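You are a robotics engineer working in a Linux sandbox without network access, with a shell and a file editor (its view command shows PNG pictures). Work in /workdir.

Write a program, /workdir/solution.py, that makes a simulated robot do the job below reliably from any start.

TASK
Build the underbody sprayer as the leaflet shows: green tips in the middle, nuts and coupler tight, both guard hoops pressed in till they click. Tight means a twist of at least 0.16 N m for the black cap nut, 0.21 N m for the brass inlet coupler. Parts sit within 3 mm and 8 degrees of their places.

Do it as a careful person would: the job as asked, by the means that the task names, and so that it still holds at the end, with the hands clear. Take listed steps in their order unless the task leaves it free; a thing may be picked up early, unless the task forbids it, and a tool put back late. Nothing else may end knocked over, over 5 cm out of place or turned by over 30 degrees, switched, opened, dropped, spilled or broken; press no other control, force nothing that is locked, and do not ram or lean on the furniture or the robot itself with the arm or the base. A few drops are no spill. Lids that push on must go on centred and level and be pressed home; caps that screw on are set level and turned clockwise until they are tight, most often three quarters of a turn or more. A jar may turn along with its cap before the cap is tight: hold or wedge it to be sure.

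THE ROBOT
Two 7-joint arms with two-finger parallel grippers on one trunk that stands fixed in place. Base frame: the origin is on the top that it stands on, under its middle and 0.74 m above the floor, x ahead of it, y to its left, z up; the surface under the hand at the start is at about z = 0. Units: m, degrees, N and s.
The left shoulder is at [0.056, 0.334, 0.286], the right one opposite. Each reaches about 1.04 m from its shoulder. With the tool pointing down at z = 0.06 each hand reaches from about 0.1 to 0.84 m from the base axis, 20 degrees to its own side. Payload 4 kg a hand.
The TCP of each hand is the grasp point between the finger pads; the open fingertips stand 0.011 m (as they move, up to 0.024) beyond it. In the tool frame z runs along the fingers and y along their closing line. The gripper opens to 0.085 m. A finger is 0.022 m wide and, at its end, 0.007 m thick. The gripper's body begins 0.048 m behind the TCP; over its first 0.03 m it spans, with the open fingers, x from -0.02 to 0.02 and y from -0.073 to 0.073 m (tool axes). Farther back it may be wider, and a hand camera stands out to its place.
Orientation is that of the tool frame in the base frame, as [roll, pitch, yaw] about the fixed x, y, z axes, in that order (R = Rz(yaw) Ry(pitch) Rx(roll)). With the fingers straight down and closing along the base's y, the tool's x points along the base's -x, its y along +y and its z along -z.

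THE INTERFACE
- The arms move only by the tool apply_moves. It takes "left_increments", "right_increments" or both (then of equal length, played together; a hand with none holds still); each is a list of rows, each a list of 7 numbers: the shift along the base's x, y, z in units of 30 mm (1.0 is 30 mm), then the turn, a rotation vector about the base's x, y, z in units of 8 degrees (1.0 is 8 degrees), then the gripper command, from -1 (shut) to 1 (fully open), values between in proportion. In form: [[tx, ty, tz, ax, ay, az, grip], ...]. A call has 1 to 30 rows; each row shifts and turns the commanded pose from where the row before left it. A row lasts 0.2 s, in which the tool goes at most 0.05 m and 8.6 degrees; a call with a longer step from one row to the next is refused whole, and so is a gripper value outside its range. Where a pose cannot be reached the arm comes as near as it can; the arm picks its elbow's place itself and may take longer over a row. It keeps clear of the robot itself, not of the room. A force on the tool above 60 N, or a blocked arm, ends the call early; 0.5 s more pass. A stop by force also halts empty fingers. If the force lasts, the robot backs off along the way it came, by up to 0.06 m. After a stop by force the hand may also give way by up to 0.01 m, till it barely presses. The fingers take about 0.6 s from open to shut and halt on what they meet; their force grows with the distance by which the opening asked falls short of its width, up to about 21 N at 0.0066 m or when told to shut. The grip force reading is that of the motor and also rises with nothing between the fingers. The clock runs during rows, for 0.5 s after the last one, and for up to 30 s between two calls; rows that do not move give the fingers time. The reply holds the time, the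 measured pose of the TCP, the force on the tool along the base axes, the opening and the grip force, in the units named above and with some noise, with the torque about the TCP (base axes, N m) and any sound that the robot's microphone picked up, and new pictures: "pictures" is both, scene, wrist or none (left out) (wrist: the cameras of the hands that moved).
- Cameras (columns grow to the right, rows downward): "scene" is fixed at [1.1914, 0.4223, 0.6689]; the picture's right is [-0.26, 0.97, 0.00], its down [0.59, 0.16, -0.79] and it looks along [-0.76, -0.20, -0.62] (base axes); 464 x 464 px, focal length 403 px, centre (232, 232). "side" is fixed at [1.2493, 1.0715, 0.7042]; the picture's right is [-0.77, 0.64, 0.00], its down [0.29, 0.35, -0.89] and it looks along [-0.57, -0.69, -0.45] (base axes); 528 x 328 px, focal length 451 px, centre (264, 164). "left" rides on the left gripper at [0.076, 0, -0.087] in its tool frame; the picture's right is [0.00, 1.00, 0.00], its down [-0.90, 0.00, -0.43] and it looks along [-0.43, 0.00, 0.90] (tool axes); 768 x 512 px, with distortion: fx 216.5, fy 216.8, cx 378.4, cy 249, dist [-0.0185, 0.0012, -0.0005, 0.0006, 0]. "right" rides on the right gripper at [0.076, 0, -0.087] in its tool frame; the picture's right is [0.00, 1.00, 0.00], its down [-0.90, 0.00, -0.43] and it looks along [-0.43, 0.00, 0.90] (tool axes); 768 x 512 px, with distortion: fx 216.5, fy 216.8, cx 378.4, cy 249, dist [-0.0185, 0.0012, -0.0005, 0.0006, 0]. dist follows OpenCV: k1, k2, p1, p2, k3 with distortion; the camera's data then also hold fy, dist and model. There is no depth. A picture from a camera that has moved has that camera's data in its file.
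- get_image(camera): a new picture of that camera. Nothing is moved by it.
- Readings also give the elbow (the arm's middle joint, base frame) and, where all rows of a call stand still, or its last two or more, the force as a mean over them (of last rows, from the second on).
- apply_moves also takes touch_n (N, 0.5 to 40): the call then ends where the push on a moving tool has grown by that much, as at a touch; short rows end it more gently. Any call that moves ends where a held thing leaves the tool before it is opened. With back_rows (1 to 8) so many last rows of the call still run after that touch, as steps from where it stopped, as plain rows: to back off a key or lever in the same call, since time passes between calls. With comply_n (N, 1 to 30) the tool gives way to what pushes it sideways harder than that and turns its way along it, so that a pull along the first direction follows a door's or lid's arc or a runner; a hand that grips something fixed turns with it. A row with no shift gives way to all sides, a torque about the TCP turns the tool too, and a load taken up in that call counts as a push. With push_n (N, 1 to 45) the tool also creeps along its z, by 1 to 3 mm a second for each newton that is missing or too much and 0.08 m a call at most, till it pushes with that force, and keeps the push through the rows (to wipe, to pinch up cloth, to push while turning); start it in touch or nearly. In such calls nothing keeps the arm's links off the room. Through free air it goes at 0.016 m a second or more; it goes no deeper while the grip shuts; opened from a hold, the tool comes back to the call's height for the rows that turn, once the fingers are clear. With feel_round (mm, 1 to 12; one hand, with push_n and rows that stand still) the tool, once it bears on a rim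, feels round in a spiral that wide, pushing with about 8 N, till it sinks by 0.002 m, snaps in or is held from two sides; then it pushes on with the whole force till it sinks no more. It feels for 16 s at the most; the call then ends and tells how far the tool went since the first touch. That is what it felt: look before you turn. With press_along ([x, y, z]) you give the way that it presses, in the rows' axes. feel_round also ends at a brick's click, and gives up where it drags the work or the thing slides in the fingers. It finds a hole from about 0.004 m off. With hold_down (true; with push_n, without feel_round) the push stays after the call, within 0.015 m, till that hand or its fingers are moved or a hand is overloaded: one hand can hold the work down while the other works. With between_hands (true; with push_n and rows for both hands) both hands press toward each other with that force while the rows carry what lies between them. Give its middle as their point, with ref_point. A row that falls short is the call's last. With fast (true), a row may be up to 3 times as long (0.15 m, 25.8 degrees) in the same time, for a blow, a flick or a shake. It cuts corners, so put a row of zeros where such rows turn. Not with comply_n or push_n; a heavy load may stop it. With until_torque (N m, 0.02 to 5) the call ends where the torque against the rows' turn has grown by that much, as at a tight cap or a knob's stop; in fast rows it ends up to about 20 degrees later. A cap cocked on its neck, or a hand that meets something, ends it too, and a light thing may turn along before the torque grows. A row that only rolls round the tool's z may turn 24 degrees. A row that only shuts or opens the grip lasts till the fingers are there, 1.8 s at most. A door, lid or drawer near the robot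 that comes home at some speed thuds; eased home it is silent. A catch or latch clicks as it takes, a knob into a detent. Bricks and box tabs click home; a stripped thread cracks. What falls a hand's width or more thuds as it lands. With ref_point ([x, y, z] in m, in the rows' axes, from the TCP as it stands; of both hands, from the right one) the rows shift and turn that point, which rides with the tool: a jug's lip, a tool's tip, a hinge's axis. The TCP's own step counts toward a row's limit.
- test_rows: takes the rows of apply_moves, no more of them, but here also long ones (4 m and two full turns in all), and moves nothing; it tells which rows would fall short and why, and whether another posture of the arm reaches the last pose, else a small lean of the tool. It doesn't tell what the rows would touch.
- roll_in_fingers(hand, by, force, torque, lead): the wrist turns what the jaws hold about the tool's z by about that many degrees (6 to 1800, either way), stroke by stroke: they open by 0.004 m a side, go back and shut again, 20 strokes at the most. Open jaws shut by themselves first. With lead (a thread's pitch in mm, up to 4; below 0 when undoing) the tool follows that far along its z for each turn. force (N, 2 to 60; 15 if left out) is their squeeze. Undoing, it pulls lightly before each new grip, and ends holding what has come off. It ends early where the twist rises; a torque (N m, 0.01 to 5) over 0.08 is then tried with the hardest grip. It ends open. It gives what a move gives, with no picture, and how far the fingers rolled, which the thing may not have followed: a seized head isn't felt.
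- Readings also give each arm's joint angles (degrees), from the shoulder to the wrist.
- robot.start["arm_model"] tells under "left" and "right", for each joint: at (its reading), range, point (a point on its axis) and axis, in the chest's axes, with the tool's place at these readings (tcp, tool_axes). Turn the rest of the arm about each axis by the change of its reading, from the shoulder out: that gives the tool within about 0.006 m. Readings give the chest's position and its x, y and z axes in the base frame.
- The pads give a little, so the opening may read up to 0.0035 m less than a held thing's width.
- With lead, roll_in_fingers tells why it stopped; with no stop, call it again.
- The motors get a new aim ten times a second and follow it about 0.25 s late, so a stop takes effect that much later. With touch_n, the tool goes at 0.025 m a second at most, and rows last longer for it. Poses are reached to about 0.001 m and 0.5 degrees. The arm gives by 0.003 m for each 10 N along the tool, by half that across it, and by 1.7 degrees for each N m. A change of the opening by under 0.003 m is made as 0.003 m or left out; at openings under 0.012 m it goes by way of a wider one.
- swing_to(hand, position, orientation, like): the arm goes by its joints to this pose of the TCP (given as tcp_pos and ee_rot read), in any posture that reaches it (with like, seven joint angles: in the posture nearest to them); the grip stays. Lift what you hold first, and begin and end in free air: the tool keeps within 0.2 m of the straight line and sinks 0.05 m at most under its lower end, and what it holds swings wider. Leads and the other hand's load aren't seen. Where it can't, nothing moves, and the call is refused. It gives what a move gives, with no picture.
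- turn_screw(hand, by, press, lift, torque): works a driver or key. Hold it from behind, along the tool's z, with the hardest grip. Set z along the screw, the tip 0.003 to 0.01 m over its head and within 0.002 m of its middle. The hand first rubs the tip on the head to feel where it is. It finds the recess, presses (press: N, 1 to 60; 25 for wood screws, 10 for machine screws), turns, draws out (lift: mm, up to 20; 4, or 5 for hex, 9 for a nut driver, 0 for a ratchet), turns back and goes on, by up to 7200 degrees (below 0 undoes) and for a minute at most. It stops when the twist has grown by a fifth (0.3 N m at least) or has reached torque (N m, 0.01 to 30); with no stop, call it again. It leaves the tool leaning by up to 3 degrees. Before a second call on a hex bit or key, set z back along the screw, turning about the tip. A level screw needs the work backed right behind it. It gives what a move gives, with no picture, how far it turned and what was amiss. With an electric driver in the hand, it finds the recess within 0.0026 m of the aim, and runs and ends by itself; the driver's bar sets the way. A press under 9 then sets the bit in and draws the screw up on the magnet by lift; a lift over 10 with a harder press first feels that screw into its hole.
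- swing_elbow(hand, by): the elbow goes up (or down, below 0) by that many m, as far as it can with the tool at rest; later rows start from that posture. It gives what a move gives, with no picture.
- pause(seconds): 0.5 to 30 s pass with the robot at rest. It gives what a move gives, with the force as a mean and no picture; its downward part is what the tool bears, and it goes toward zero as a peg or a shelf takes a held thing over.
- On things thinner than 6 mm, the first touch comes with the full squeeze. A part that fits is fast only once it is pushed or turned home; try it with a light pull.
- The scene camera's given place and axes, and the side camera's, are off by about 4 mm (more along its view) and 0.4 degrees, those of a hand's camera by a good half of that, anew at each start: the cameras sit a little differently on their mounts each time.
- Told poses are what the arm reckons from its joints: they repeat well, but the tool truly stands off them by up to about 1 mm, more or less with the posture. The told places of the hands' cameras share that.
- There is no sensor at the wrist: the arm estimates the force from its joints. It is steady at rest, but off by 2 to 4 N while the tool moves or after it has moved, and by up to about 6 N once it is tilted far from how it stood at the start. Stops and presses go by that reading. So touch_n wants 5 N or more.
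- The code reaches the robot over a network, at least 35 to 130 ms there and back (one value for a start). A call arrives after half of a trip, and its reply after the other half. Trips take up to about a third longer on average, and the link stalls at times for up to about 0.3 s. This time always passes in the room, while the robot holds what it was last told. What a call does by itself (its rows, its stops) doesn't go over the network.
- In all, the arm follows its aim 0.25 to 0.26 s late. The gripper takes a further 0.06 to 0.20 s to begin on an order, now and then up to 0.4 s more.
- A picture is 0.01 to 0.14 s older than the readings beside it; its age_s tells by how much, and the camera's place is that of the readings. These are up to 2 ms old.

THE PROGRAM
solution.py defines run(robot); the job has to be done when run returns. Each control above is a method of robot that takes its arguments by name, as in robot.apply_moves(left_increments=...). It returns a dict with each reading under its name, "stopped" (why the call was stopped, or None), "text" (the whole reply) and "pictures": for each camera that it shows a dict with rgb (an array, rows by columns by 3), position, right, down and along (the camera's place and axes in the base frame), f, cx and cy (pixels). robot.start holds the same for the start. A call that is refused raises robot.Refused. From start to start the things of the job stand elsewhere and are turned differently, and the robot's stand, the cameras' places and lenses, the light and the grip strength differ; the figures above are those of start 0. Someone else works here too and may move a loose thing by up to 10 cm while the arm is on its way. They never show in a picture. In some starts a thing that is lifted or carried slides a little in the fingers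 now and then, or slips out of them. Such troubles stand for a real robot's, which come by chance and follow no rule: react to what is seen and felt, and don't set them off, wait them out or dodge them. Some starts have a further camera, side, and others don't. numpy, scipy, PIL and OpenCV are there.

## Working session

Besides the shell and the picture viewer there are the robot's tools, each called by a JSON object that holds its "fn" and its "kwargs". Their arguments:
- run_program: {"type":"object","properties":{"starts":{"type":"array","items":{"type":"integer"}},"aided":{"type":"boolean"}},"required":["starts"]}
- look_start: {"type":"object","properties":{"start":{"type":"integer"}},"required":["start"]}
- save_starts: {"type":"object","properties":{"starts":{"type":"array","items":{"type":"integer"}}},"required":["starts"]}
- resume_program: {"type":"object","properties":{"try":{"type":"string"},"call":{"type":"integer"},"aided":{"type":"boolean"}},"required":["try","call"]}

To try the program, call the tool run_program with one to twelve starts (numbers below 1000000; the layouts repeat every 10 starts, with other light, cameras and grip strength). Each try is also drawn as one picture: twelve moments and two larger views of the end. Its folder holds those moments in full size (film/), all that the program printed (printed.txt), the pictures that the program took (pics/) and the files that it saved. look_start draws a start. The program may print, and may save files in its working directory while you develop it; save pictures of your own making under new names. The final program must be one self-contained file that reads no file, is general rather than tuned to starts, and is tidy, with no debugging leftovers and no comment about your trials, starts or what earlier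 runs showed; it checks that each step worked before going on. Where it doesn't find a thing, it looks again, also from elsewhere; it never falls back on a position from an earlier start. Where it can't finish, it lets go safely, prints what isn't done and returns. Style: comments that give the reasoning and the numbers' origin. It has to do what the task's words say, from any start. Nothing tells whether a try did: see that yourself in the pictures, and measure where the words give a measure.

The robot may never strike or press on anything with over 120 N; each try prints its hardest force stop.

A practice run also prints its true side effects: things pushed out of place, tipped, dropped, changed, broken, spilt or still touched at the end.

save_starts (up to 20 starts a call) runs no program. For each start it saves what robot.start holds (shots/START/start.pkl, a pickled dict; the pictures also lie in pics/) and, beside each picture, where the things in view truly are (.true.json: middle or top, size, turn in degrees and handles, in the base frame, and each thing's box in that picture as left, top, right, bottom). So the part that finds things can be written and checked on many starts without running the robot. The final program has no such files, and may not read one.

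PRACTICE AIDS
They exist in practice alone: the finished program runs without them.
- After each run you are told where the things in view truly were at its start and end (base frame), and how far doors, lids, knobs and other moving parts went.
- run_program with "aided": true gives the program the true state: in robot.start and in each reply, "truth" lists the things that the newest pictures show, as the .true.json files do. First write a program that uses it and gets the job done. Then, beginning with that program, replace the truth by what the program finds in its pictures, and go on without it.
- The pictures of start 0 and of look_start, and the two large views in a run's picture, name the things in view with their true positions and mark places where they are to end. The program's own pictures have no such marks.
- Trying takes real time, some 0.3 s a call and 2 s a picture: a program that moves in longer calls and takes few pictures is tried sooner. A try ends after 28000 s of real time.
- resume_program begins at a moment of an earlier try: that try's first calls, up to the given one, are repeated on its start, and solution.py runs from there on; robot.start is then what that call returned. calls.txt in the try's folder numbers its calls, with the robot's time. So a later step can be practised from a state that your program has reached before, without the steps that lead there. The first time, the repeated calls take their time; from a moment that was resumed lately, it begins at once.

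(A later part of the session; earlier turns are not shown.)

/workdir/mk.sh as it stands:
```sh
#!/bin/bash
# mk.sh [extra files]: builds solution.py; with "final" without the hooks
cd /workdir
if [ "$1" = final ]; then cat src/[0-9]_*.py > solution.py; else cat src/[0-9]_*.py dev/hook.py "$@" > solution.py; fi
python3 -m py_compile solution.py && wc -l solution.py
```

```bash
cd /workdir && cat src/6_plan.py src/7_caps.py
```

```text
# ---------------------------------------------------------------- choosing grips

HOVER = 0.045   # the hand comes straight down from this much higher

# Standing parts: the width gripped, the fingertips' height over the base, and how much higher
# they must be for each unit of slope. That clears rings, the tray's rim and a tip's flange.
STANDING = {'strainer': (0.0186, 0.023, 0.003), 'tip': (0.0125, 0.0123, 0.007),
            'nut': (0.032, 0.009, 0.011), 'coupler': (0.032, 0.009, 0.011),
            'hoop': (0.010, 0.093, 0.0)}
HOOP_DEPTH = 0.027   # the fingertips go on past a hoop's top bar, so that it sits deep and firm


def tilts_for(kind):
    """A hoop's seat can be so near the shoulder that only a hand that leans far gets there."""
    return sorted(range(42, -43, -7) if kind is HOOP else range(28, -22, -7), key=abs)


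def ways_to_turn(part):
    """Lists (height and width of the grip, the tilt to set the part down at, cost).

    Fingers that lean 45 degrees one way can lean as much the other way, and so stand a part up.
    A tip needs two goes: by its flange till it rests on its stub, then by its body.
    """
    if part.kind.family == 'tip':
        flange, body = (0.00725, 0.0186), (0.0155, 0.0125)
        if part.tilt < 80:
            return [(*body, 0, 0), (*flange, 42, 8)]
        return [(*flange, 42, 0), (*flange, 105, 8)]
    hold = (part.kind.middle, STANDING[part.kind.family][0])
    return [(*hold, 0, 0), (*hold, part.kind.rests[1], 8)]


@dataclass
class Grasp:
    """How to take a part. With a goal, it is to be set down again as that, the tool at `axes`."""
    part: Part
    pose: np.ndarray
    width: float
    opening: float
    cost: float
    goal: Part = None
    axes: np.ndarray = None
    seat: Seat = None

    @property
    def balls(self):
        return hand_balls(self.opening, self.width)


def crowding(room):
    """The cost of passing things this closely; places are known to about a millimetre."""
    return max(0, 4 - room / MM) ** 2 / 4


def twisting(pose, like):
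    """The cost of turning the hand aside, and of giving up a pose that it has taken already."""
    change = 0 if like is None else np.linalg.norm(pose[3:] - like[3:])
    return 0.006 * abs(pose[3] - bearing(pose)) + 0.02 * change


def standing_pose(part, yaw, tilt, higher=0.0):
    width, height, per_slope = STANDING[part.kind.family]
    tips = part.at(height + higher + per_slope * abs(np.tan(np.radians(tilt))))
    back = finger_reach(width) - HOOP_DEPTH * (part.kind is HOOP)
    return np.r_[tips - back * rot(yaw, tilt)[:, 2], yaw, tilt, 0]


def yaws_for(part):
    if part.kind is HOOP:   # the fingers shut across its top bar
        return wrap(part.yaw + np.array([-90.0, 90.0]))
    return np.arange(-170.0, 171, 10)


def seat_yaws(bench, seat, tilt):
    """The longest run of yaws at which the hand can work at a seat with this tilt."""
    part, rods = bench.mounted(seat), bench.rods(without=[seat])
    rods = rods[np.hypot(*(rods[:, :2] - part.middle[:2]).T) > 0.005]   # not the seat's own port
    width = STANDING[seat.kind.family][0]
    runs = [[]]
    for yaw in yaws_for(part):
        pose = standing_pose(part, yaw, tilt)
        if (reachable(pose) and reachable(raised(pose, HOVER))
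                and bench.clearance(pose, hand_balls(width + 0.012, width), rods) > 0.005):
            runs[-1].append(yaw)
        else:
            runs.append([])
    return max(runs, key=len)


def working_range(bench, seat):
    """The tilt, and the first and the last yaw, for the longest clockwise stroke at a seat."""
    cap, runs = seat.kind in (NUT, COUPLER), []
    for tilt in tilts_for(seat.kind):
        yaws = seat_yaws(bench, seat, tilt)
        if len(yaws) >= (8 if cap else 1):
            runs.append((min(len(yaws), 13) - abs(tilt) / 4, tilt, yaws))
    if not runs:
        raise Trouble(f'there is no room at the seat for the {seat.kind.name}')
    _, tilt, yaws = max(runs)
    ahead = bearing(bench.mounted(seat).middle)
    if not cap:
        return tilt, *[min(yaws, key=lambda yaw: abs(yaw - ahead))] * 2
    last = np.clip(ahead - 80, yaws[0], max(yaws[0], yaws[-1] - 160))
    return tilt, min(last + 160, yaws[-1]), last


def plan_taking(bench, part, seat, like=None):
    """The best grasp of a standing part that also lets the hand put it in its seat."""
    width, rods = STANDING[part.kind.family][0], bench.rods(without=[part])
    options = []
    for tilt in tilts_for(part.kind):
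        if not seat_yaws(bench, seat, tilt):
            continue
        for yaw, higher, spare in product(yaws_for(part), (0, 0.0025), (0.005, 0.0025)):
            pose = standing_pose(part, yaw, tilt, higher)
            cost = 0.06 * abs(tilt) + 300 * (higher + 0.005 - spare) + twisting(pose, like)
            options.append(Grasp(part, pose, width, width + 2 * spare, cost))
    best = None
    for grasp in sorted(options, key=lambda grasp: grasp.cost):
        if best and grasp.cost > best.cost:
            break
        if reachable(grasp.pose):
            grasp.cost += crowding(bench.clearance(grasp.pose, grasp.balls, rods))
            best = grasp if not best or grasp.cost < best.cost else best
    return best


def free_spots(bench, part):
    """Bare places on the table where the arm works at ease, the handiest first.

    A part that topples may roll, so places near the table's edge are the last choice.
    """
    cells = MAP[::8, ::8][bench.room[::8, ::8] > 0.045]
    inland = read_map(cv2.distanceTransform(bench.top, cv2.DIST_L2, 5) * CELL, cells)
    spots = np.c_[cells, np.zeros(len(cells))]
    room = np.minimum(gaps(spots + 0.02 * UP, bench.rods(without=[part])).min(1), 0.08)
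    out = np.linalg.norm(cells - SHOULDER[:2], axis=1)
    cost = (abs(out - 0.47) - 4 * room - 3 * np.minimum(inland, 0.13)
            + 0.2 * np.linalg.norm(cells - part.middle[:2], axis=1))
    return [spots[i] for i in np.argsort(cost) if room[i] > 0.03][:60]


def plan_setting_down(bench, part, spots, tilt, lean, way, inside, balls):
    """Where the hand, leaning by `lean`, can leave the part so that it is easy to take again."""
    rods, best = bench.rods(without=[part]), (np.inf, None, None)
    for (rank, spot), turn in product(enumerate(spots), (0, 30, -30, 60, -60, 90, -90, 115, -115)):
        cost, yaw = 0.03 * rank + 0.006 * abs(turn), bearing(spot) + turn
        if cost > best[0]:
            continue
        goal = Part(part.kind, spot, wrap(yaw + 90 - 90 * way), tilt).resting(0)
        pose = np.r_[goal.middle - rot(yaw, lean) @ inside, yaw, lean, 0]
        poses = [pose, raised(pose, HOVER)]
        if tilt:   # to stand it up from there, the hand will come from the side of its top
            poses.append(np.r_[goal.middle + 0.012 * UP, wrap(goal.yaw + 180), 48, 0])
        if all(map(reachable, poses)):
            room = min(bench.clearance(pose, balls[balls[:, 3] > 0], rods) for pose in poses)
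            cost += crowding(room - 0.004)
            if cost < best[0]:
                best = cost, goal, rot(yaw, lean)
    return best


def plan_turning(bench, part, like=None):
    """The best way to take a part and set it down standing, or at least lying more handily."""
    options = []
    for (height, width, tilt, cost), way, lean in product(ways_to_turn(part), (-1, 1),
                                                          range(-42, 61, 6)):
        end_lean = lean + way * (part.tilt - tilt)
        if not -48 <= end_lean <= 63 or (part.tilt > 150 and tilt == 0):
            continue
        # A lying part is gripped across; rolled about its axis a little, the hand reaches farther.
        for spin in (0, 8, -8, 16, -16) if 0 < part.tilt < 180 else range(0, 360, 20):
            axes = (Rotation.from_rotvec(spin * part.frame[2], degrees=True).as_matrix()
                    @ rot(part.yaw + (90 - 90 * way), lean))
            for depth, side in np.array([*product((7, 5, 3, 1.5), (0, -3, 3, -6, 6))]) * MM:
                point = np.array([side, 0, finger_reach(width) - depth])
                pose = make_pose(part.at(height) - axes @ point, axes)
                price = (cost + 0.0005 * ((lean - 8) ** 2 + (end_lean - 8) ** 2)
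                         + 0.1 * abs(pose[5]) + 400 * (0.007 - depth) + 150 * abs(side)
                         + twisting(pose, like))
                options.append((price, pose, width, tilt, end_lean, way))

    # The part's own wider pieces are in the fingers' way too.
    others, spots, endings, best = bench.rods(without=[part]), free_spots(bench, part), {}, None
    for price, pose, width, tilt, end_lean, way in sorted(options, key=lambda option: option[0]):
        if best and price > best.cost:
            break
        if not reachable(pose):
            continue
        rods = np.vstack([others] + [rod for rod in part.rods() if rod[6] > width / 2 + MM])
        inside = (part.middle - pose[:3]) @ rot(*pose[3:])
        cost, opening = min((price + extra + crowding(bench.clearance(
            pose, hand_balls(width + 2 * spare, width), rods) + 1.5 * MM), width + 2 * spare)
            for spare, extra in ((0.005, 0), (0.0025, 0.8)))
        if best and cost > best.cost:
            continue
        balls, key = hand_balls(width + 0.008, width), (width, tilt, end_lean, way)
        if key not in endings:
            endings[key] = plan_setting_down(bench, part, spots, tilt, end_lean, way, inside, balls)
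        extra, goal, axes = endings[key]
        if goal:
            lowest = (goal.middle + (balls[:, :3] - inside) @ axes.T)[:, 2] - balls[:, 3]
            cost += extra + crowding(lowest.min() + 3.5 * MM)
            if not best or cost < best.cost:
                best = Grasp(part, pose, width, opening, cost, goal, axes)
    return best


def plan(bench, part, seat, like=None):
    """The best grasp, or None. At a cost of 40 the hand would cut some 8 mm into something."""
    grasp = plan_taking(bench, part, seat, like) if part.upright else None
    if not grasp and part.kind is not HOOP:
        grasp = plan_turning(bench, part, like)
    return replace(grasp, seat=seat) if grasp and grasp.cost < 40 else None


# ---------------------------------------------------------------- screwing

PITCH = 0.002 / 360                      # of the threads, for each degree
TIGHT = {NUT: 0.16, COUPLER: 0.21}       # N m, from the task
AMPLE = 0.45                             # twice that; at about 0.6 the bar would turn along


class Screwing:
    """Screws a cap down stroke by stroke. It meets its seat after 780 to 1200 degrees.

    There the fingers slip round it, at a twist that rises to about 0.4 N m once in 30 degrees.
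    That is tight enough, and too little to strip the thread.
    """

    def __init__(self, arm, seat, cap, tilt):
        self.arm, self.seat, self.cap, self.tilt = arm, seat, cap, tilt
        self.idle = []   # readings of the twist while there is none

    def pose(self, yaw, further=0.0):
        sunk = min((self.seat.turned + further) * PITCH, self.seat.rest - self.seat.home)
        return raised(standing_pose(self.cap, yaw, self.tilt), -sunk)

    def turn(self, by, row=20.0, **options):
        """Turns the hand clockwise about the cap's axis.

        Shut, it follows the thread and bears down by 2 mm, some 5 N, which steadies the bar.
        """
        start, shut = self.arm.aim[3], self.arm.opening == 0
        steps = np.linspace(0, by, int(abs(by) / (row + 0.1)) + 2)[1:]
        poses = [raised(self.pose(start - step, shut * step), -0.002 * shut) for step in steps]
        self.arm.follow(poses, fast=row > 8, **options)
        self.seat.turned += shut * (start - self.arm.aim[3])

    def feel(self):
        """Twists on through up to 30 degrees; returns the mean and the highest twist it held.

        One reading is off by up to 0.1 N m, so only means of several count.
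        """
        twists, peak = [], 0.0
        while len(twists) < 12 and peak < AMPLE and (len(twists) != 4 or np.mean(twists) > 0.05):
            self.turn(2.5)
            twists.append(self.arm.twist - np.mean(self.idle))
            peak = max(peak, sum(twists[-3:]) / 3)
        return np.mean(twists), peak

    def run(self, first, last):
        """Begins with the open fingers round the cap, at yaw `first`."""
        arm, seat, before = self.arm, self.seat, 0.0
        for stroke in range(round(2000 / (first - last))):
            self.idle.append(arm.twist)
            arm.take_hold(self.cap.kind, STANDING[self.cap.kind.family][0])
            self.idle.append(arm.twist)
            if seat.turned > 700:
                # A cap that runs free takes under 0.03 N m, one on its seat 0.2 in the mean.
                mean, peak = self.feel()
                if peak >= AMPLE:
                    return
                if peak > TIGHT[seat.kind] and (mean > 0.17 or min(mean, before) > 0.1):
                    self.turn(35, row=7)   # makes sure of one whole slip on the seat
                    return
                before = mean
            if stroke == 0:   # pressed, so that the thread takes
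                self.turn(min(arm.aim[3] - last, 120), row=7.5, push_n=5)
            elif seat.turned < 600:
                self.turn(arm.aim[3] - last)
            else:
                self.turn(arm.aim[3] - last, until_torque=0.3)
            arm.grip(0.041)
            self.idle.append(arm.twist)
            self.turn(arm.aim[3] - first)
        raise Trouble(f'the {seat.kind.name} does not get tight')
```

```bash
cd /workdir && cat src/8_job.py; cat dev/hook.py
```

```text
# ---------------------------------------------------------------- the job

# A part counts as inside its seat once it is no more than this above its rest.
SLACK = {'strainer': 0.010, 'tip': 0.003, 'nut': 0.0025, 'coupler': 0.0025, 'hoop': 0.007}
# Where to try again (mm, in the tool's x and y). The fingers centre a part along y only.
NUDGES = [(0, 0), (1, 0), (-1, 0), (0, 1), (0, -1), (2.2, 0), (-2.2, 0)]
SMALL = (NUT, COUPLER, RED, BLUE, GREEN, YELLOW)


class Job:
    def __init__(self, robot):
        self.arm, self.bench = Arm(robot), Bench()
        # A fit to a picture that shows nothing of use ends in one of the last two.
        self.faults = (Trouble, robot.Refused, ValueError, cv2.error)
        self.mount = None     # the hand camera's error, once it is measured
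        self.surveys = 0
        self.surveyed = ()    # the kinds whose places are known
        self.bar_known = False
        self.held = None      # the grasp whose part is in the fingers
        self.inside = None    # that part's middle, in the tool's frame
        self.load = np.zeros((0, 4))   # and its outline, as balls

    # -------- moving and looking

    def balls(self):
        """The hand and its load. The fingers may take part of the next move to open or close."""
        narrow, wide = sorted(np.round([self.arm.width, self.arm.opening or self.arm.width], 3))
        return np.vstack([hand_balls(wide, narrow), self.load])

    def slipped(self):
        return self.held and self.arm.width < self.held.width - 0.0045

    def check_hold(self):
        if self.slipped():
            raise Trouble(f'the {self.held.part.kind.name} slipped out of the fingers')

    def travel(self, goal, **options):
        self.arm.go(*self.bench.route(self.arm.aim, goal, self.balls()), **options)
        self.check_hold()

    def unwind(self):
        """Rises over the leaflet's top and takes a roomy posture again, if there is need."""
        arm = self.arm
        if arm.wound_up:
            arm.move(within_reach(raised(arm.aim, max(0.33 - arm.aim[2], 0))))
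            arm.unwind()
            self.check_hold()

    def view(self):
        mount = np.zeros(6) if self.mount is None else self.mount
        return View(self.arm.picture(), mount, self.arm.pose, self.arm.width)

    def look_at(self, point, yaw, tilt, height=0.16):
        """Puts the camera straight over a point, or as near to that as there is room for."""
        axes, rods = rot(yaw, np.clip(tilt, -7, 21)), self.bench.rods()
        shifts = product(np.arange(0, 0.25, 0.02), np.arange(0, 0.11, 0.025))
        for higher, aside in sorted(shifts, key=sum):
            eye = point + (height + higher) * UP + aside * heading(yaw)
            pose = within_reach(make_pose(eye - axes @ CAMERA, axes))
            if (self.bench.clearance(pose, self.balls(), rods) > 0.018
                    and apart(wrist_and_elbow(pose)[0], SHOULDER) > 0.12):
                break
        self.travel(pose, rest=1)
        return self.view()

    def look_at_seat(self, seat, yaw, tilt):
        point = np.r_[self.bench.mounted(seat).middle[:2], seat.entry]
        return self.look_at(point, yaw, tilt, 0.24 if seat.kind is HOOP else 0.16)

    def look_at_part(self, part, yaw, tilt):
        if part.kind is not HOOP:
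            return self.look_at(part.middle, yaw, tilt)
        # From straight above, a hoop's top mirrors the lamps and looks as pale as the wood.
        across = heading(part.yaw) * np.sign(heading(part.yaw)[0])
        return self.look_at(part.middle + 0.05 * across, yaw, tilt, 0.19)

    def see_mounted(self, seat):
        tilt, yaw, _ = working_range(self.bench, seat)
        return self.bench.see_mounted(seat, self.look_at_part(self.bench.mounted(seat), yaw, tilt))

    def survey(self, kinds):
        """Finds the bar and the parts of these kinds afresh, each time from other places."""
        bench, views = self.bench, []
        shift = 0.03 * heading(137 * self.surveys) * (self.surveys > 0)
        self.surveys += 1
        self.unwind()
        if not self.held:
            self.arm.opening = OPEN   # the fingers hide least so
        if self.mount is None:
            for pose in (0.35, 0.22, 0.33, 0, 0, 0), (0.45, 0.17, 0.33, -70, 0, 0):
                self.arm.go(np.r_[shift, 0, 0, 0] + pose, rest=1)
                views.append(self.view())
            bench.read_fixtures(views)

        # Three sides of the bar show its place and, the first time, how the camera sits.
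        middle = np.r_[bench.bar[:2], 0] + shift
        close = [self.look_at(middle + 0.07 * heading(yaw), yaw, tilt, 0.29)
                 for yaw, tilt in ((-75, 0), (65, 0), (0, 5))]
        views += close
        mounts = np.outer([0, -5, 5], np.eye(6)[2]) if self.mount is None else [()]
        guess = search(views, BAR_PATTERN)
        bar, mount, share = best_fit(close, bench.bar_edges(), guess, mounts=mounts)
        if share < (0.45 if self.mount is None else 0.25):   # a good fit has 0.7, or 0.5 later on
            raise Trouble('the bar is not clearly seen')
        bench.bar, self.bar_known = bar, True
        if self.mount is None:
            self.mount = mount
            for view in views:
                view.aim(mount)
        if kinds:
            views += (self.view_hoops if HOOP in kinds else self.view_tray)(views, shift)
            bench.read_parts(views, kinds)
            if bench.missing():
                bench.read_parts(views + self.view_beside_bar(shift), kinds)
            self.surveyed = kinds

    def view_tray(self, views, shift):
        points = np.r_[self.bench.tray[:2], 0] + shift + [(-0.02, y, 0) for y in (-0.16, 0, 0.15)]
        close = [self.look_at(point, bearing(point) / 2, 8, 0.24) for point in points]
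        # Only the rings tell the tray's two long sides apart, so both ways round are tried.
        views = views + close
        tray, _, share = best_fit(views, TRAY_EDGES, search(views, TRAY_PATTERN), turns=(0, 180))
        if share < 0.2:
            raise Trouble('the tray is not clearly seen')
        self.bench.tray = tray
        return close

    def view_beside_bar(self, shift):
        """Looks along both sides of the bar, where a part that fell may lie hidden."""
        spots = [(x, 0.09 * side, 0) for side in (-1, 1) for x in side * np.array([-0.2, 0, 0.2])]
        return [self.look_at(point, bearing(point), 0, 0.26)
                for point in placed(spots, self.bench.bar) + shift]

    def view_hoops(self, views, shift):
        """Looks closely where the other views show the most orange, leaving out a fitted hoop."""
        for seat, view in product(self.bench.steps[-1], views):
            if seat.filled:
                view.hide(view.project(self.bench.mounted(seat).carry(HOOP.rims).reshape(-1, 3)))
        orange = cv2.GaussianBlur(level_map(views, 'orange', 0.08), (0, 0), 10)
        middle = np.r_[MAP.reshape(-1, 2)[(orange * self.bench.top).argmax()], 0] + shift
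        return [self.look_at(middle + step, max(yaw, bearing(middle) - 60), -7, 0.31)
                for step, yaw in (((0.1, 0.02, 0), -75), ((0, -0.07, 0), -90), ((0.05, 0, 0), -30))]

    # -------- taking and setting down

    def reach_for(self, kind, pose, opening):
        """Lowers the open fingers round a part."""
        arm = self.arm
        arm.opening = opening
        self.travel(raised(pose, HOVER))
        for _ in range(2):   # the force reading wanders; only a real obstacle stops the hand twice
            if not arm.move(raised(pose, 0.004), pose, step=0.005, touch_n=8):
                return
            if arm.pose[2] < pose[2] + 0.004:
                return arm.go(raised(arm.aim, 0.001))
        raise Trouble(f'the fingers met something beside the {kind.name}')

    def replan(self, grasp):
        better = plan(self.bench, grasp.part, grasp.seat, like=grasp.pose)
        if not better:
            raise Trouble(f'the {grasp.part.kind.name} is out of reach')
        return better

    def take(self, grasp):
        """Looks, grips and lifts. Does nothing more if the part lies otherwise than was thought."""
        arm, bench, part = self.arm, self.bench, grasp.part
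        self.unwind()
        arm.opening = max(grasp.opening, 0.04)
        above = self.look_at_part(part, *grasp.pose[3:5])
        bench.refresh(part, above)
        grasp = self.replan(grasp)
        self.travel(raised(grasp.pose, HOVER), rest=1)

        # A second view tells how it lies, and that nobody has moved it meanwhile.
        found = bench.identify(part, [above, self.view()])
        if found.score < 0.45 or apart(found.middle, part.middle) > 0.006:
            raise Trouble(f'the {part.kind.name} is not where it was')
        if not (found.upright and part.upright):
            surprise = abs(found.tilt - part.tilt) > 20
            part.middle, part.yaw, part.tilt = found.middle, found.yaw, found.tilt
            if surprise:
                return
            grasp = self.replan(grasp)
        self.reach_for(part.kind, grasp.pose, grasp.opening)
        arm.take_hold(part.kind, grasp.width)

        pose, axes = arm.pose, rot(*arm.pose[3:])
        self.held = replace(grasp, pose=pose)
        self.inside = (part.middle - pose[:3]) @ axes * [1, 0, 1]   # the fingers centre it in y
        rings = np.linspace(*np.split(part.kind.rims[:, ::4], 2, axis=1), 4)
        outline = (part.carry(rings.reshape(-1, 3)) - pose[:3]) @ axes
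        self.load = np.c_[outline, np.zeros(len(outline))]
        bench.loose.remove(part)
        arm.go(raised(arm.aim, 0.02), raised(arm.aim, HOVER), step=0.008)
        self.check_hold()

    def carrying(self, part, axes):
        """The pose that brings the held part to where `part` is."""
        return make_pose(part.middle - axes @ self.inside, axes)

    def let_go(self, by=0.008):
        self.arm.grip(min(self.arm.width + by, OPEN))
        self.held, self.load = None, self.load[:0]

    def rise(self, by=HOVER):
        self.arm.go(raised(self.arm.aim, 0.012), raised(self.arm.aim, by), step=0.015)

    def give_up_hold(self):
        """Decides to set the held part down as it was, to be gripped afresh."""
        held = self.held
        way = 1 if abs(wrap(held.pose[3] - held.part.yaw)) < 90 else -1
        _, held.goal, held.axes = plan_setting_down(
            self.bench, held.part, free_spots(self.bench, held.part), held.part.tilt,
            held.pose[4], way, self.inside, held.balls)
        if not held.goal:
            held.goal, held.axes = held.part, rot(*held.pose[3:])

    def set_down(self):
        goal, pose = self.held.goal, self.carrying(self.held.goal, self.held.axes)
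        self.travel(raised(pose, HOVER))
        if not self.arm.move(raised(pose, 0.008), step=0.005, touch_n=8):
            self.arm.move(raised(pose, -0.002), step=0.001, touch_n=5)
        self.check_hold()
        self.let_go()
        self.bench.loose.append(goal)
        self.rise()

    # -------- putting parts in

    def put(self):
        """Sets the held part in its seat and lets go."""
        seat, (tilt, roll) = self.held.seat, self.held.pose[4:]
        yaws = seat_yaws(self.bench, seat, 7 * round(tilt / 7))
        if not yaws:
            return self.give_up_hold()
        _, first, _ = working_range(self.bench, seat)
        yaw = min(yaws, key=lambda other: abs(other - first))
        if seat.kind is HOOP:   # in line with the sockets, the hoop would hide one of them
            goal = self.bench.locate(seat, self.look_at_seat(seat, yaw - 45 * np.sign(yaw), 0))
            yaw = min(yaws_for(goal), key=lambda other: abs(other - yaw))
        else:
            view = self.look_at_seat(seat, yaw, tilt)
            if self.bench.see_mounted(seat, view):
                seat.filled = True
                self.give_up_hold()
                raise Trouble(f'the seat has its {seat.kind.name} already')
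            goal = self.bench.locate(seat, view)
        self.arm.clicked = False
        if not self.insert(seat, self.carrying(goal, rot(yaw, tilt, roll))):
            self.give_up_hold()
            raise Trouble(f'the {seat.kind.name} would not go in')
        self.let_go()
        seat.filled, seat.turned = True, 0.0
        self.rise()

    def insert(self, seat, pose):
        """Lowers the held part gently; where it lands on the rim, tries beside that."""
        def inside():
            self.check_hold()
            return arm.pose[2] - pose[2] < SLACK[seat.kind.family]

        arm, over = self.arm, raised(pose, seat.entry - seat.rest + 0.004)
        cap = seat.kind in (NUT, COUPLER)
        self.travel(raised(over, 0.016))
        for x, y in NUDGES[:3] if cap else NUDGES:
            nudge = np.r_[placed([x * MM, y * MM, 0], (0, 0, pose[3])), 0, 0, 0]
            # The stop comes 0.3 s late, so slow rows keep the push under 10 N.
            if not arm.move(over + nudge, step=0.004, touch_n=8):
                arm.move(raised(pose, -0.002) + nudge, step=0.0012, touch_n=6)
            # A cap has under 1 mm of play, but sits firmly enough in the fingers to be guided in.
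            for feeling in ({}, {'feel_round': 4}) if cap else ():
                if not inside():
                    arm.follow([arm.aim] * 10, push_n=7, **feeling)
            if inside():
                return True
            over[2] = max(over[2], arm.pose[2] + 0.003)
            arm.go(np.r_[arm.aim[:2], over[2:]], step=0.005)
        self.rise()
        return False

    def finish(self, seat):
        """Sees that the part is in its seat, then screws a cap tight or presses a hoop home."""
        part = self.see_mounted(seat)
        if not part:   # putting it in may have dragged the bar
            self.survey(())
            part = self.see_mounted(seat)
        if not part:
            seat.filled = False
            raise Trouble(f'the {seat.kind.name} is not seen in its seat')
        if seat.rest == seat.home:
            seat.done = True
            return
        seat.failures += 1       # until it has worked
        self.bar_known = False   # the bar is light, and this work drags it a little
        tilt, yaw, last = working_range(self.bench, seat)
        width = STANDING[seat.kind.family][0]
        if seat.kind is HOOP:
            pose = standing_pose(part, min(yaws_for(part), key=lambda y: abs(y - yaw)), tilt)
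            self.reach_for(HOOP, pose, width + 0.016)
            self.arm.take_hold(HOOP, width)
            self.press()
        else:
            screwing = Screwing(self.arm, seat, part, tilt)
            pose = screwing.pose(yaw)
            self.reach_for(seat.kind, pose, width + 0.012)
            screwing.run(yaw, last)
        seat.done = True
        self.let_go(0.02 if seat.kind is HOOP else 0.008)
        self.rise(pose[2] + HOVER - self.arm.aim[2])

    def press(self):
        """Presses a hoop home; its clips take at about 25 N.

        It may first slide up between the fingers, by some 20 mm, till their links bear on it.
        """
        arm, start = self.arm, self.arm.aim
        for force, depth in (30, 0.03), (40, 0.04):
            arm.move(raised(start, -depth), step=0.0012, touch_n=force)
            arm.move(np.r_[start[:2], arm.pose[2], start[3:]], step=0.005)   # eases off
            if arm.clicked:
                return
        raise Trouble('the hoop did not click')

    # -------- the steps

    def next_grasp(self, seats):
        """The easiest grasp for any of the empty seats; standing parts go first and make room."""
        bench, grasps = self.bench, []
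        for kind in dict.fromkeys(seat.kind for seat in seats):
            seat = max((seat for seat in seats if seat.kind is kind),
                       key=lambda seat: apart(bench.mounted(seat).middle, SHOULDER))
            grasps += [plan(bench, part, seat) for part in bench.loose if part.kind is kind]
        grasps = [grasp for grasp in grasps if grasp]
        if grasps and seats[0].kind is HOOP:   # the one with more room is kept for the near seat
            return min(grasps, key=lambda grasp: grasp.part.middle[0])
        if grasps:
            return min(grasps, key=lambda grasp: grasp.cost + 6 * bool(grasp.goal))

        # A part that is nowhere else may have dropped into its seat, or been overlooked there.
        for seat in seats:
            seat.filled = bool(self.see_mounted(seat))
        raise Trouble(f'no {seats[0].kind.name} is found within reach')

    def advance(self, seats):
        """Does the next thing toward finishing these seats."""
        filled = [seat for seat in seats if seat.filled]
        if self.held and self.held.goal:
            self.set_down()
        elif filled:
            self.finish(filled[0])
        elif self.held and self.held.seat in seats:
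            self.put()
        elif self.held:
            self.give_up_hold()
        elif seats[0].kind not in self.surveyed:
            self.survey((HOOP,) if seats[0].kind is HOOP else SMALL)
        elif not self.bar_known:
            self.survey(())
        else:
            self.take(self.next_grasp(seats))

    def get_clear(self):
        """Opens the fingers unless they carry something, and rises."""
        arm = self.arm
        arm.aim = arm.pose
        if arm.opening == 0 and (self.slipped() or not self.held):
            self.let_go()
        arm.move(raised(arm.aim, 0.02), within_reach(raised(arm.aim, 0.07)), step=0.015)

    def recover(self, seats):
        """After any trouble nothing is taken for granted, least of all the bar's place."""
        self.get_clear()
        self.surveyed = ()
        self.survey(() if self.held else (HOOP,) if seats[0].kind is HOOP else SMALL)

    def build(self):
        troubles, lost = 0, False
        for _ in range(250):
            seats = self.bench.open_seats()
            if not seats or troubles > 16:
                break
            try:
                if lost:
                    self.recover(seats)
                else:
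                    self.advance(seats)
                lost = False
            except self.faults as trouble:
                print(f'Trying again: {trouble}.')
                troubles, lost = troubles + 1, True

    def withdraw(self):
        """Sets down what is still held, and lifts the hand clear of everything."""
        arm = self.arm
        self.get_clear()
        if self.held:
            try:
                self.give_up_hold()
                self.set_down()
            except self.faults:   # then it is lowered right here, till it touches
                arm.move(raised(arm.aim, 0.02 - arm.aim[2]), step=0.003, touch_n=6)
                self.let_go()
        arm.move(within_reach(raised(arm.aim, max(0.3 - arm.aim[2], 0))))


def run(robot):
    job = Job(robot)
    job.arm.get_ready()
    job.build()
    job.withdraw()
    for seat in job.bench.seats:
        if not seat.done:
            state = 'is in its seat but not known to be fast' if seat.filled else 'is not fitted'
            print(f'Not done: one {seat.kind.name} {state}.')
    if all(seat.done for seat in job.bench.seats):
        print('The sprayer is built.')


# ======== development hooks
import pickle as _pk, time as _time, traceback as _tb
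np.set_printoptions(precision=4, suppress=True, linewidth=250)
_log = open('log.txt', 'w'); _S = {'n': 0, 't': 0, 'calls': 0}
_print = print
def L(*a):
    _log.write('%6.1f ' % _S['t'] + ' '.join(str(b) for b in a) + '\n'); _log.flush()
_S['limit'] = 10
def print(*a):
    L('PRINT', *a); _print('%.0f s:' % _S['t'], *a)
    _S['limit'] -= 1
    if _S['limit'] < 0: raise RuntimeError('dev limit')
def _mm(p): return ' '.join('%.1f' % v for v in np.asarray(p) * ([1000] * 3 + [1] * 3)[:len(p)])
def _part(p): return '%s [%s] yaw %.0f tilt %.0f score %.2f' % (p.kind.name, _mm(p.middle), wrap(p.yaw), p.tilt, p.score)
def _grasp(g): return 'None' if not g else '%s pose [%s] open %.1f cost %.1f' % (_part(g.part), _mm(g.pose), g.opening * 1000, g.cost) + (' -> %s tool %s' % (_part(g.goal), make_pose(np.zeros(3), g.axes)[3:].round()) if g.goal else '')
class _Robot:
    def __init__(s, r): s.r = r; s.start = r.start; s.Refused = r.Refused
    def __getattr__(s, name):
        f = getattr(s.r, name)
        def call(**kw):
            _S['calls'] += 1
            r = f(**kw)
            if name == 'get_image':
                _S['truth'] = r.get('truth'); return r
            _S['t'] = r['time_s']; e = r['left_ee_rot']
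            rows = kw.get('left_increments', [])
            extra = [l for l in r['text'].split('\n') if not l.startswith(('left', 'right', 'chest', 'time_s', 'truth', 'stopped', 'pictures')) and l.strip()]
            L('  #%d' % _S['calls'], name[:5], len(rows), {k: v for k, v in kw.items() if 'incr' not in k} or '', 'p [%s]' % _mm([*r['left_tcp_pos'], e[2], -e[1], wrap(e[0] - 180)]), 'F', r['left_ft_force'], 'Mz', r['left_moment'][2], 'w %.1f' % (r['left_grip_width'] * 1000), 'J', [round(j) for j in r['left_joint angles']], 'ez %.2f' % r['left_elbow'][2], ('STOP ' + r['stopped'][:110]) if r['stopped'] else '', ' | '.join(x[:160] for x in extra if not (r['stopped'] and r['stopped'][:30] in x)))
            return r
        return call
def _wrap(owner, name, after=None, before=None):
    g = globals(); f = getattr(owner, name) if owner else g[name]
    def w(*a, **k):
        if before: before(*a, **k)
        r = f(*a, **k)
        if after: after(r, *a, **k)
        return r
    setattr(owner, name, w) if owner else g.__setitem__(name, w)
def _saveview(v, job):
    d = dict(v.picture); d.update(pose=job.arm.pose, width=job.arm.width, mount=job.mount, truth=_S.get('truth'), inside=job.inside if job.held else None, held=job.held.part.kind.name if job.held else None, bar=job.bench.bar, tray=job.bench.tray)
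    d['rgb'] = cv2.imencode('.png', d['rgb'])[1]
    _pk.dump(d, open('v%03d.pkl' % _S['n'], 'wb')); L('VIEW', _S['n']); _S['n'] += 1
    if job.held and job.bench.top is not None:
        ax = rot(*job.arm.pose[3:]); mid = job.arm.pose[:3] + ax @ job.inside; tr = ''
        c = [t for t in _S.get('truth') or [] if job.held.part.kind.family in t['name']]
        if c:
            t = min(c, key=lambda t: np.linalg.norm(t['centre'] - mid))
            p0 = job.held.part; half = {'strainer': .0155, 'tip': .011, 'nut': .0125, 'coupler': .026, 'hoop': .049}[p0.kind.family]
            ctr = job.arm.pose[:3] + ax @ (job.inside + (p0.at(half) - p0.middle) @ rot(*job.held.pose[3:]))
            tr = 'TRUE off %s tilt %s' % (_mm((t['centre'] - ctr) @ rot(job.arm.pose[3])), t['tilt'])
        if job.held.part.upright:
            p = replace(job.held.part, middle=mid, yaw=job.held.part.yaw + job.arm.pose[3] - job.held.pose[3])
            _, f = _fit(p, [Patch(v, p.kind, p.middle, job.bench.top)], p.at(0)[2])
            L('INHAND', p.kind.name, 'shift', _mm((f.middle - p.middle) @ rot(job.arm.pose[3])), 'score %.2f' % f.score, tr)
_fit = fit_part
_wrap(Job, 'view', _saveview)
_wrap(Job, 'survey', lambda r, j, *a: [L('SURVEY bar', j.bench.bar, 'tray', j.bench.tray, 'leaflet', j.bench.leaflet, 'mount', j.mount)] + [L('   ', _part(p)) for p in j.bench.loose])
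_wrap(Job, 'take', before=lambda j, g: L('TAKE', _grasp(g), 'for', g.seat.spot))
_wrap(Job, 'replan', lambda r, *a: L('REPLAN', _grasp(r)))
_wrap(Job, 'put', before=lambda j: L('PUT', j.held.seat.kind.name, j.held.seat.spot))
_wrap(Job, 'finish', lambda r, j, s: L('DONE', s.kind.name, s.spot, 'turned %.0f' % s.turned))
_wrap(Job, 'insert', lambda r, j, s, p: L('INSERTED', r, 'above rest %.1f' % ((j.arm.pose[2] - p[2]) * 1000), 'nudge', _mm(j.arm.pose[:2] - p[:2])))
_wrap(Screwing, 'feel', lambda r, s: L('FEEL mean %.2f peak %.2f zero %.2f sd %.2f turned %.0f' % (*r, np.mean(s.idle), np.std(s.idle), s.seat.turned)))
_wrap(Screwing, 'run', before=lambda s, a, b: L('SCREW', s.tilt, a, b))
_wrap(Job, 'set_down', before=lambda j: L('SETDOWN', _part(j.held.goal)))
_wrap(Bench, 'locate', lambda r, b, s, v: L('LOCATE', _part(r), 'off bar model', _mm(r.middle - b.mounted(s).middle)))
_wrap(Bench, 'see_mounted', lambda r, b, s, v: L('SEEN', r and _part(r)))
_wrap(None, 'fit_edges', lambda r, v, e, *a, **k: len(v) == 1 and L('edges', len(e), r[0], 'share %.2f' % r[2]))
_wrap(None, 'best_fit', lambda r, v, e, *a, **k: L('best', len(e), r[0], r[1], 'share %.2f' % r[2]))
_wrap(None, 'identify', lambda r, s, v, *a, **k: len(v) == 2 and L('identify', _part(r)))
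_run = run
def run(robot):
    t0 = _time.time()
    try:
        _run(_Robot(robot))
    except Exception:
        L(_tb.format_exc()); _print(_tb.format_exc()[-700:])
    _print('wall %.0f s, sim %.0f s, %d pictures' % (_time.time() - t0, _S['t'], _S['n']))
```

```bash
cd /workdir && ./mk.sh final && awk 'length>100' solution.py | wc -l && cp solution.py /tmp/sol_030.py && rm -rf /tmp/src_030 && cp -r src /tmp/src_030 && grep -n "open(\|pickle\|truth" solution.py
```

```text
1689 solution.py
0
```

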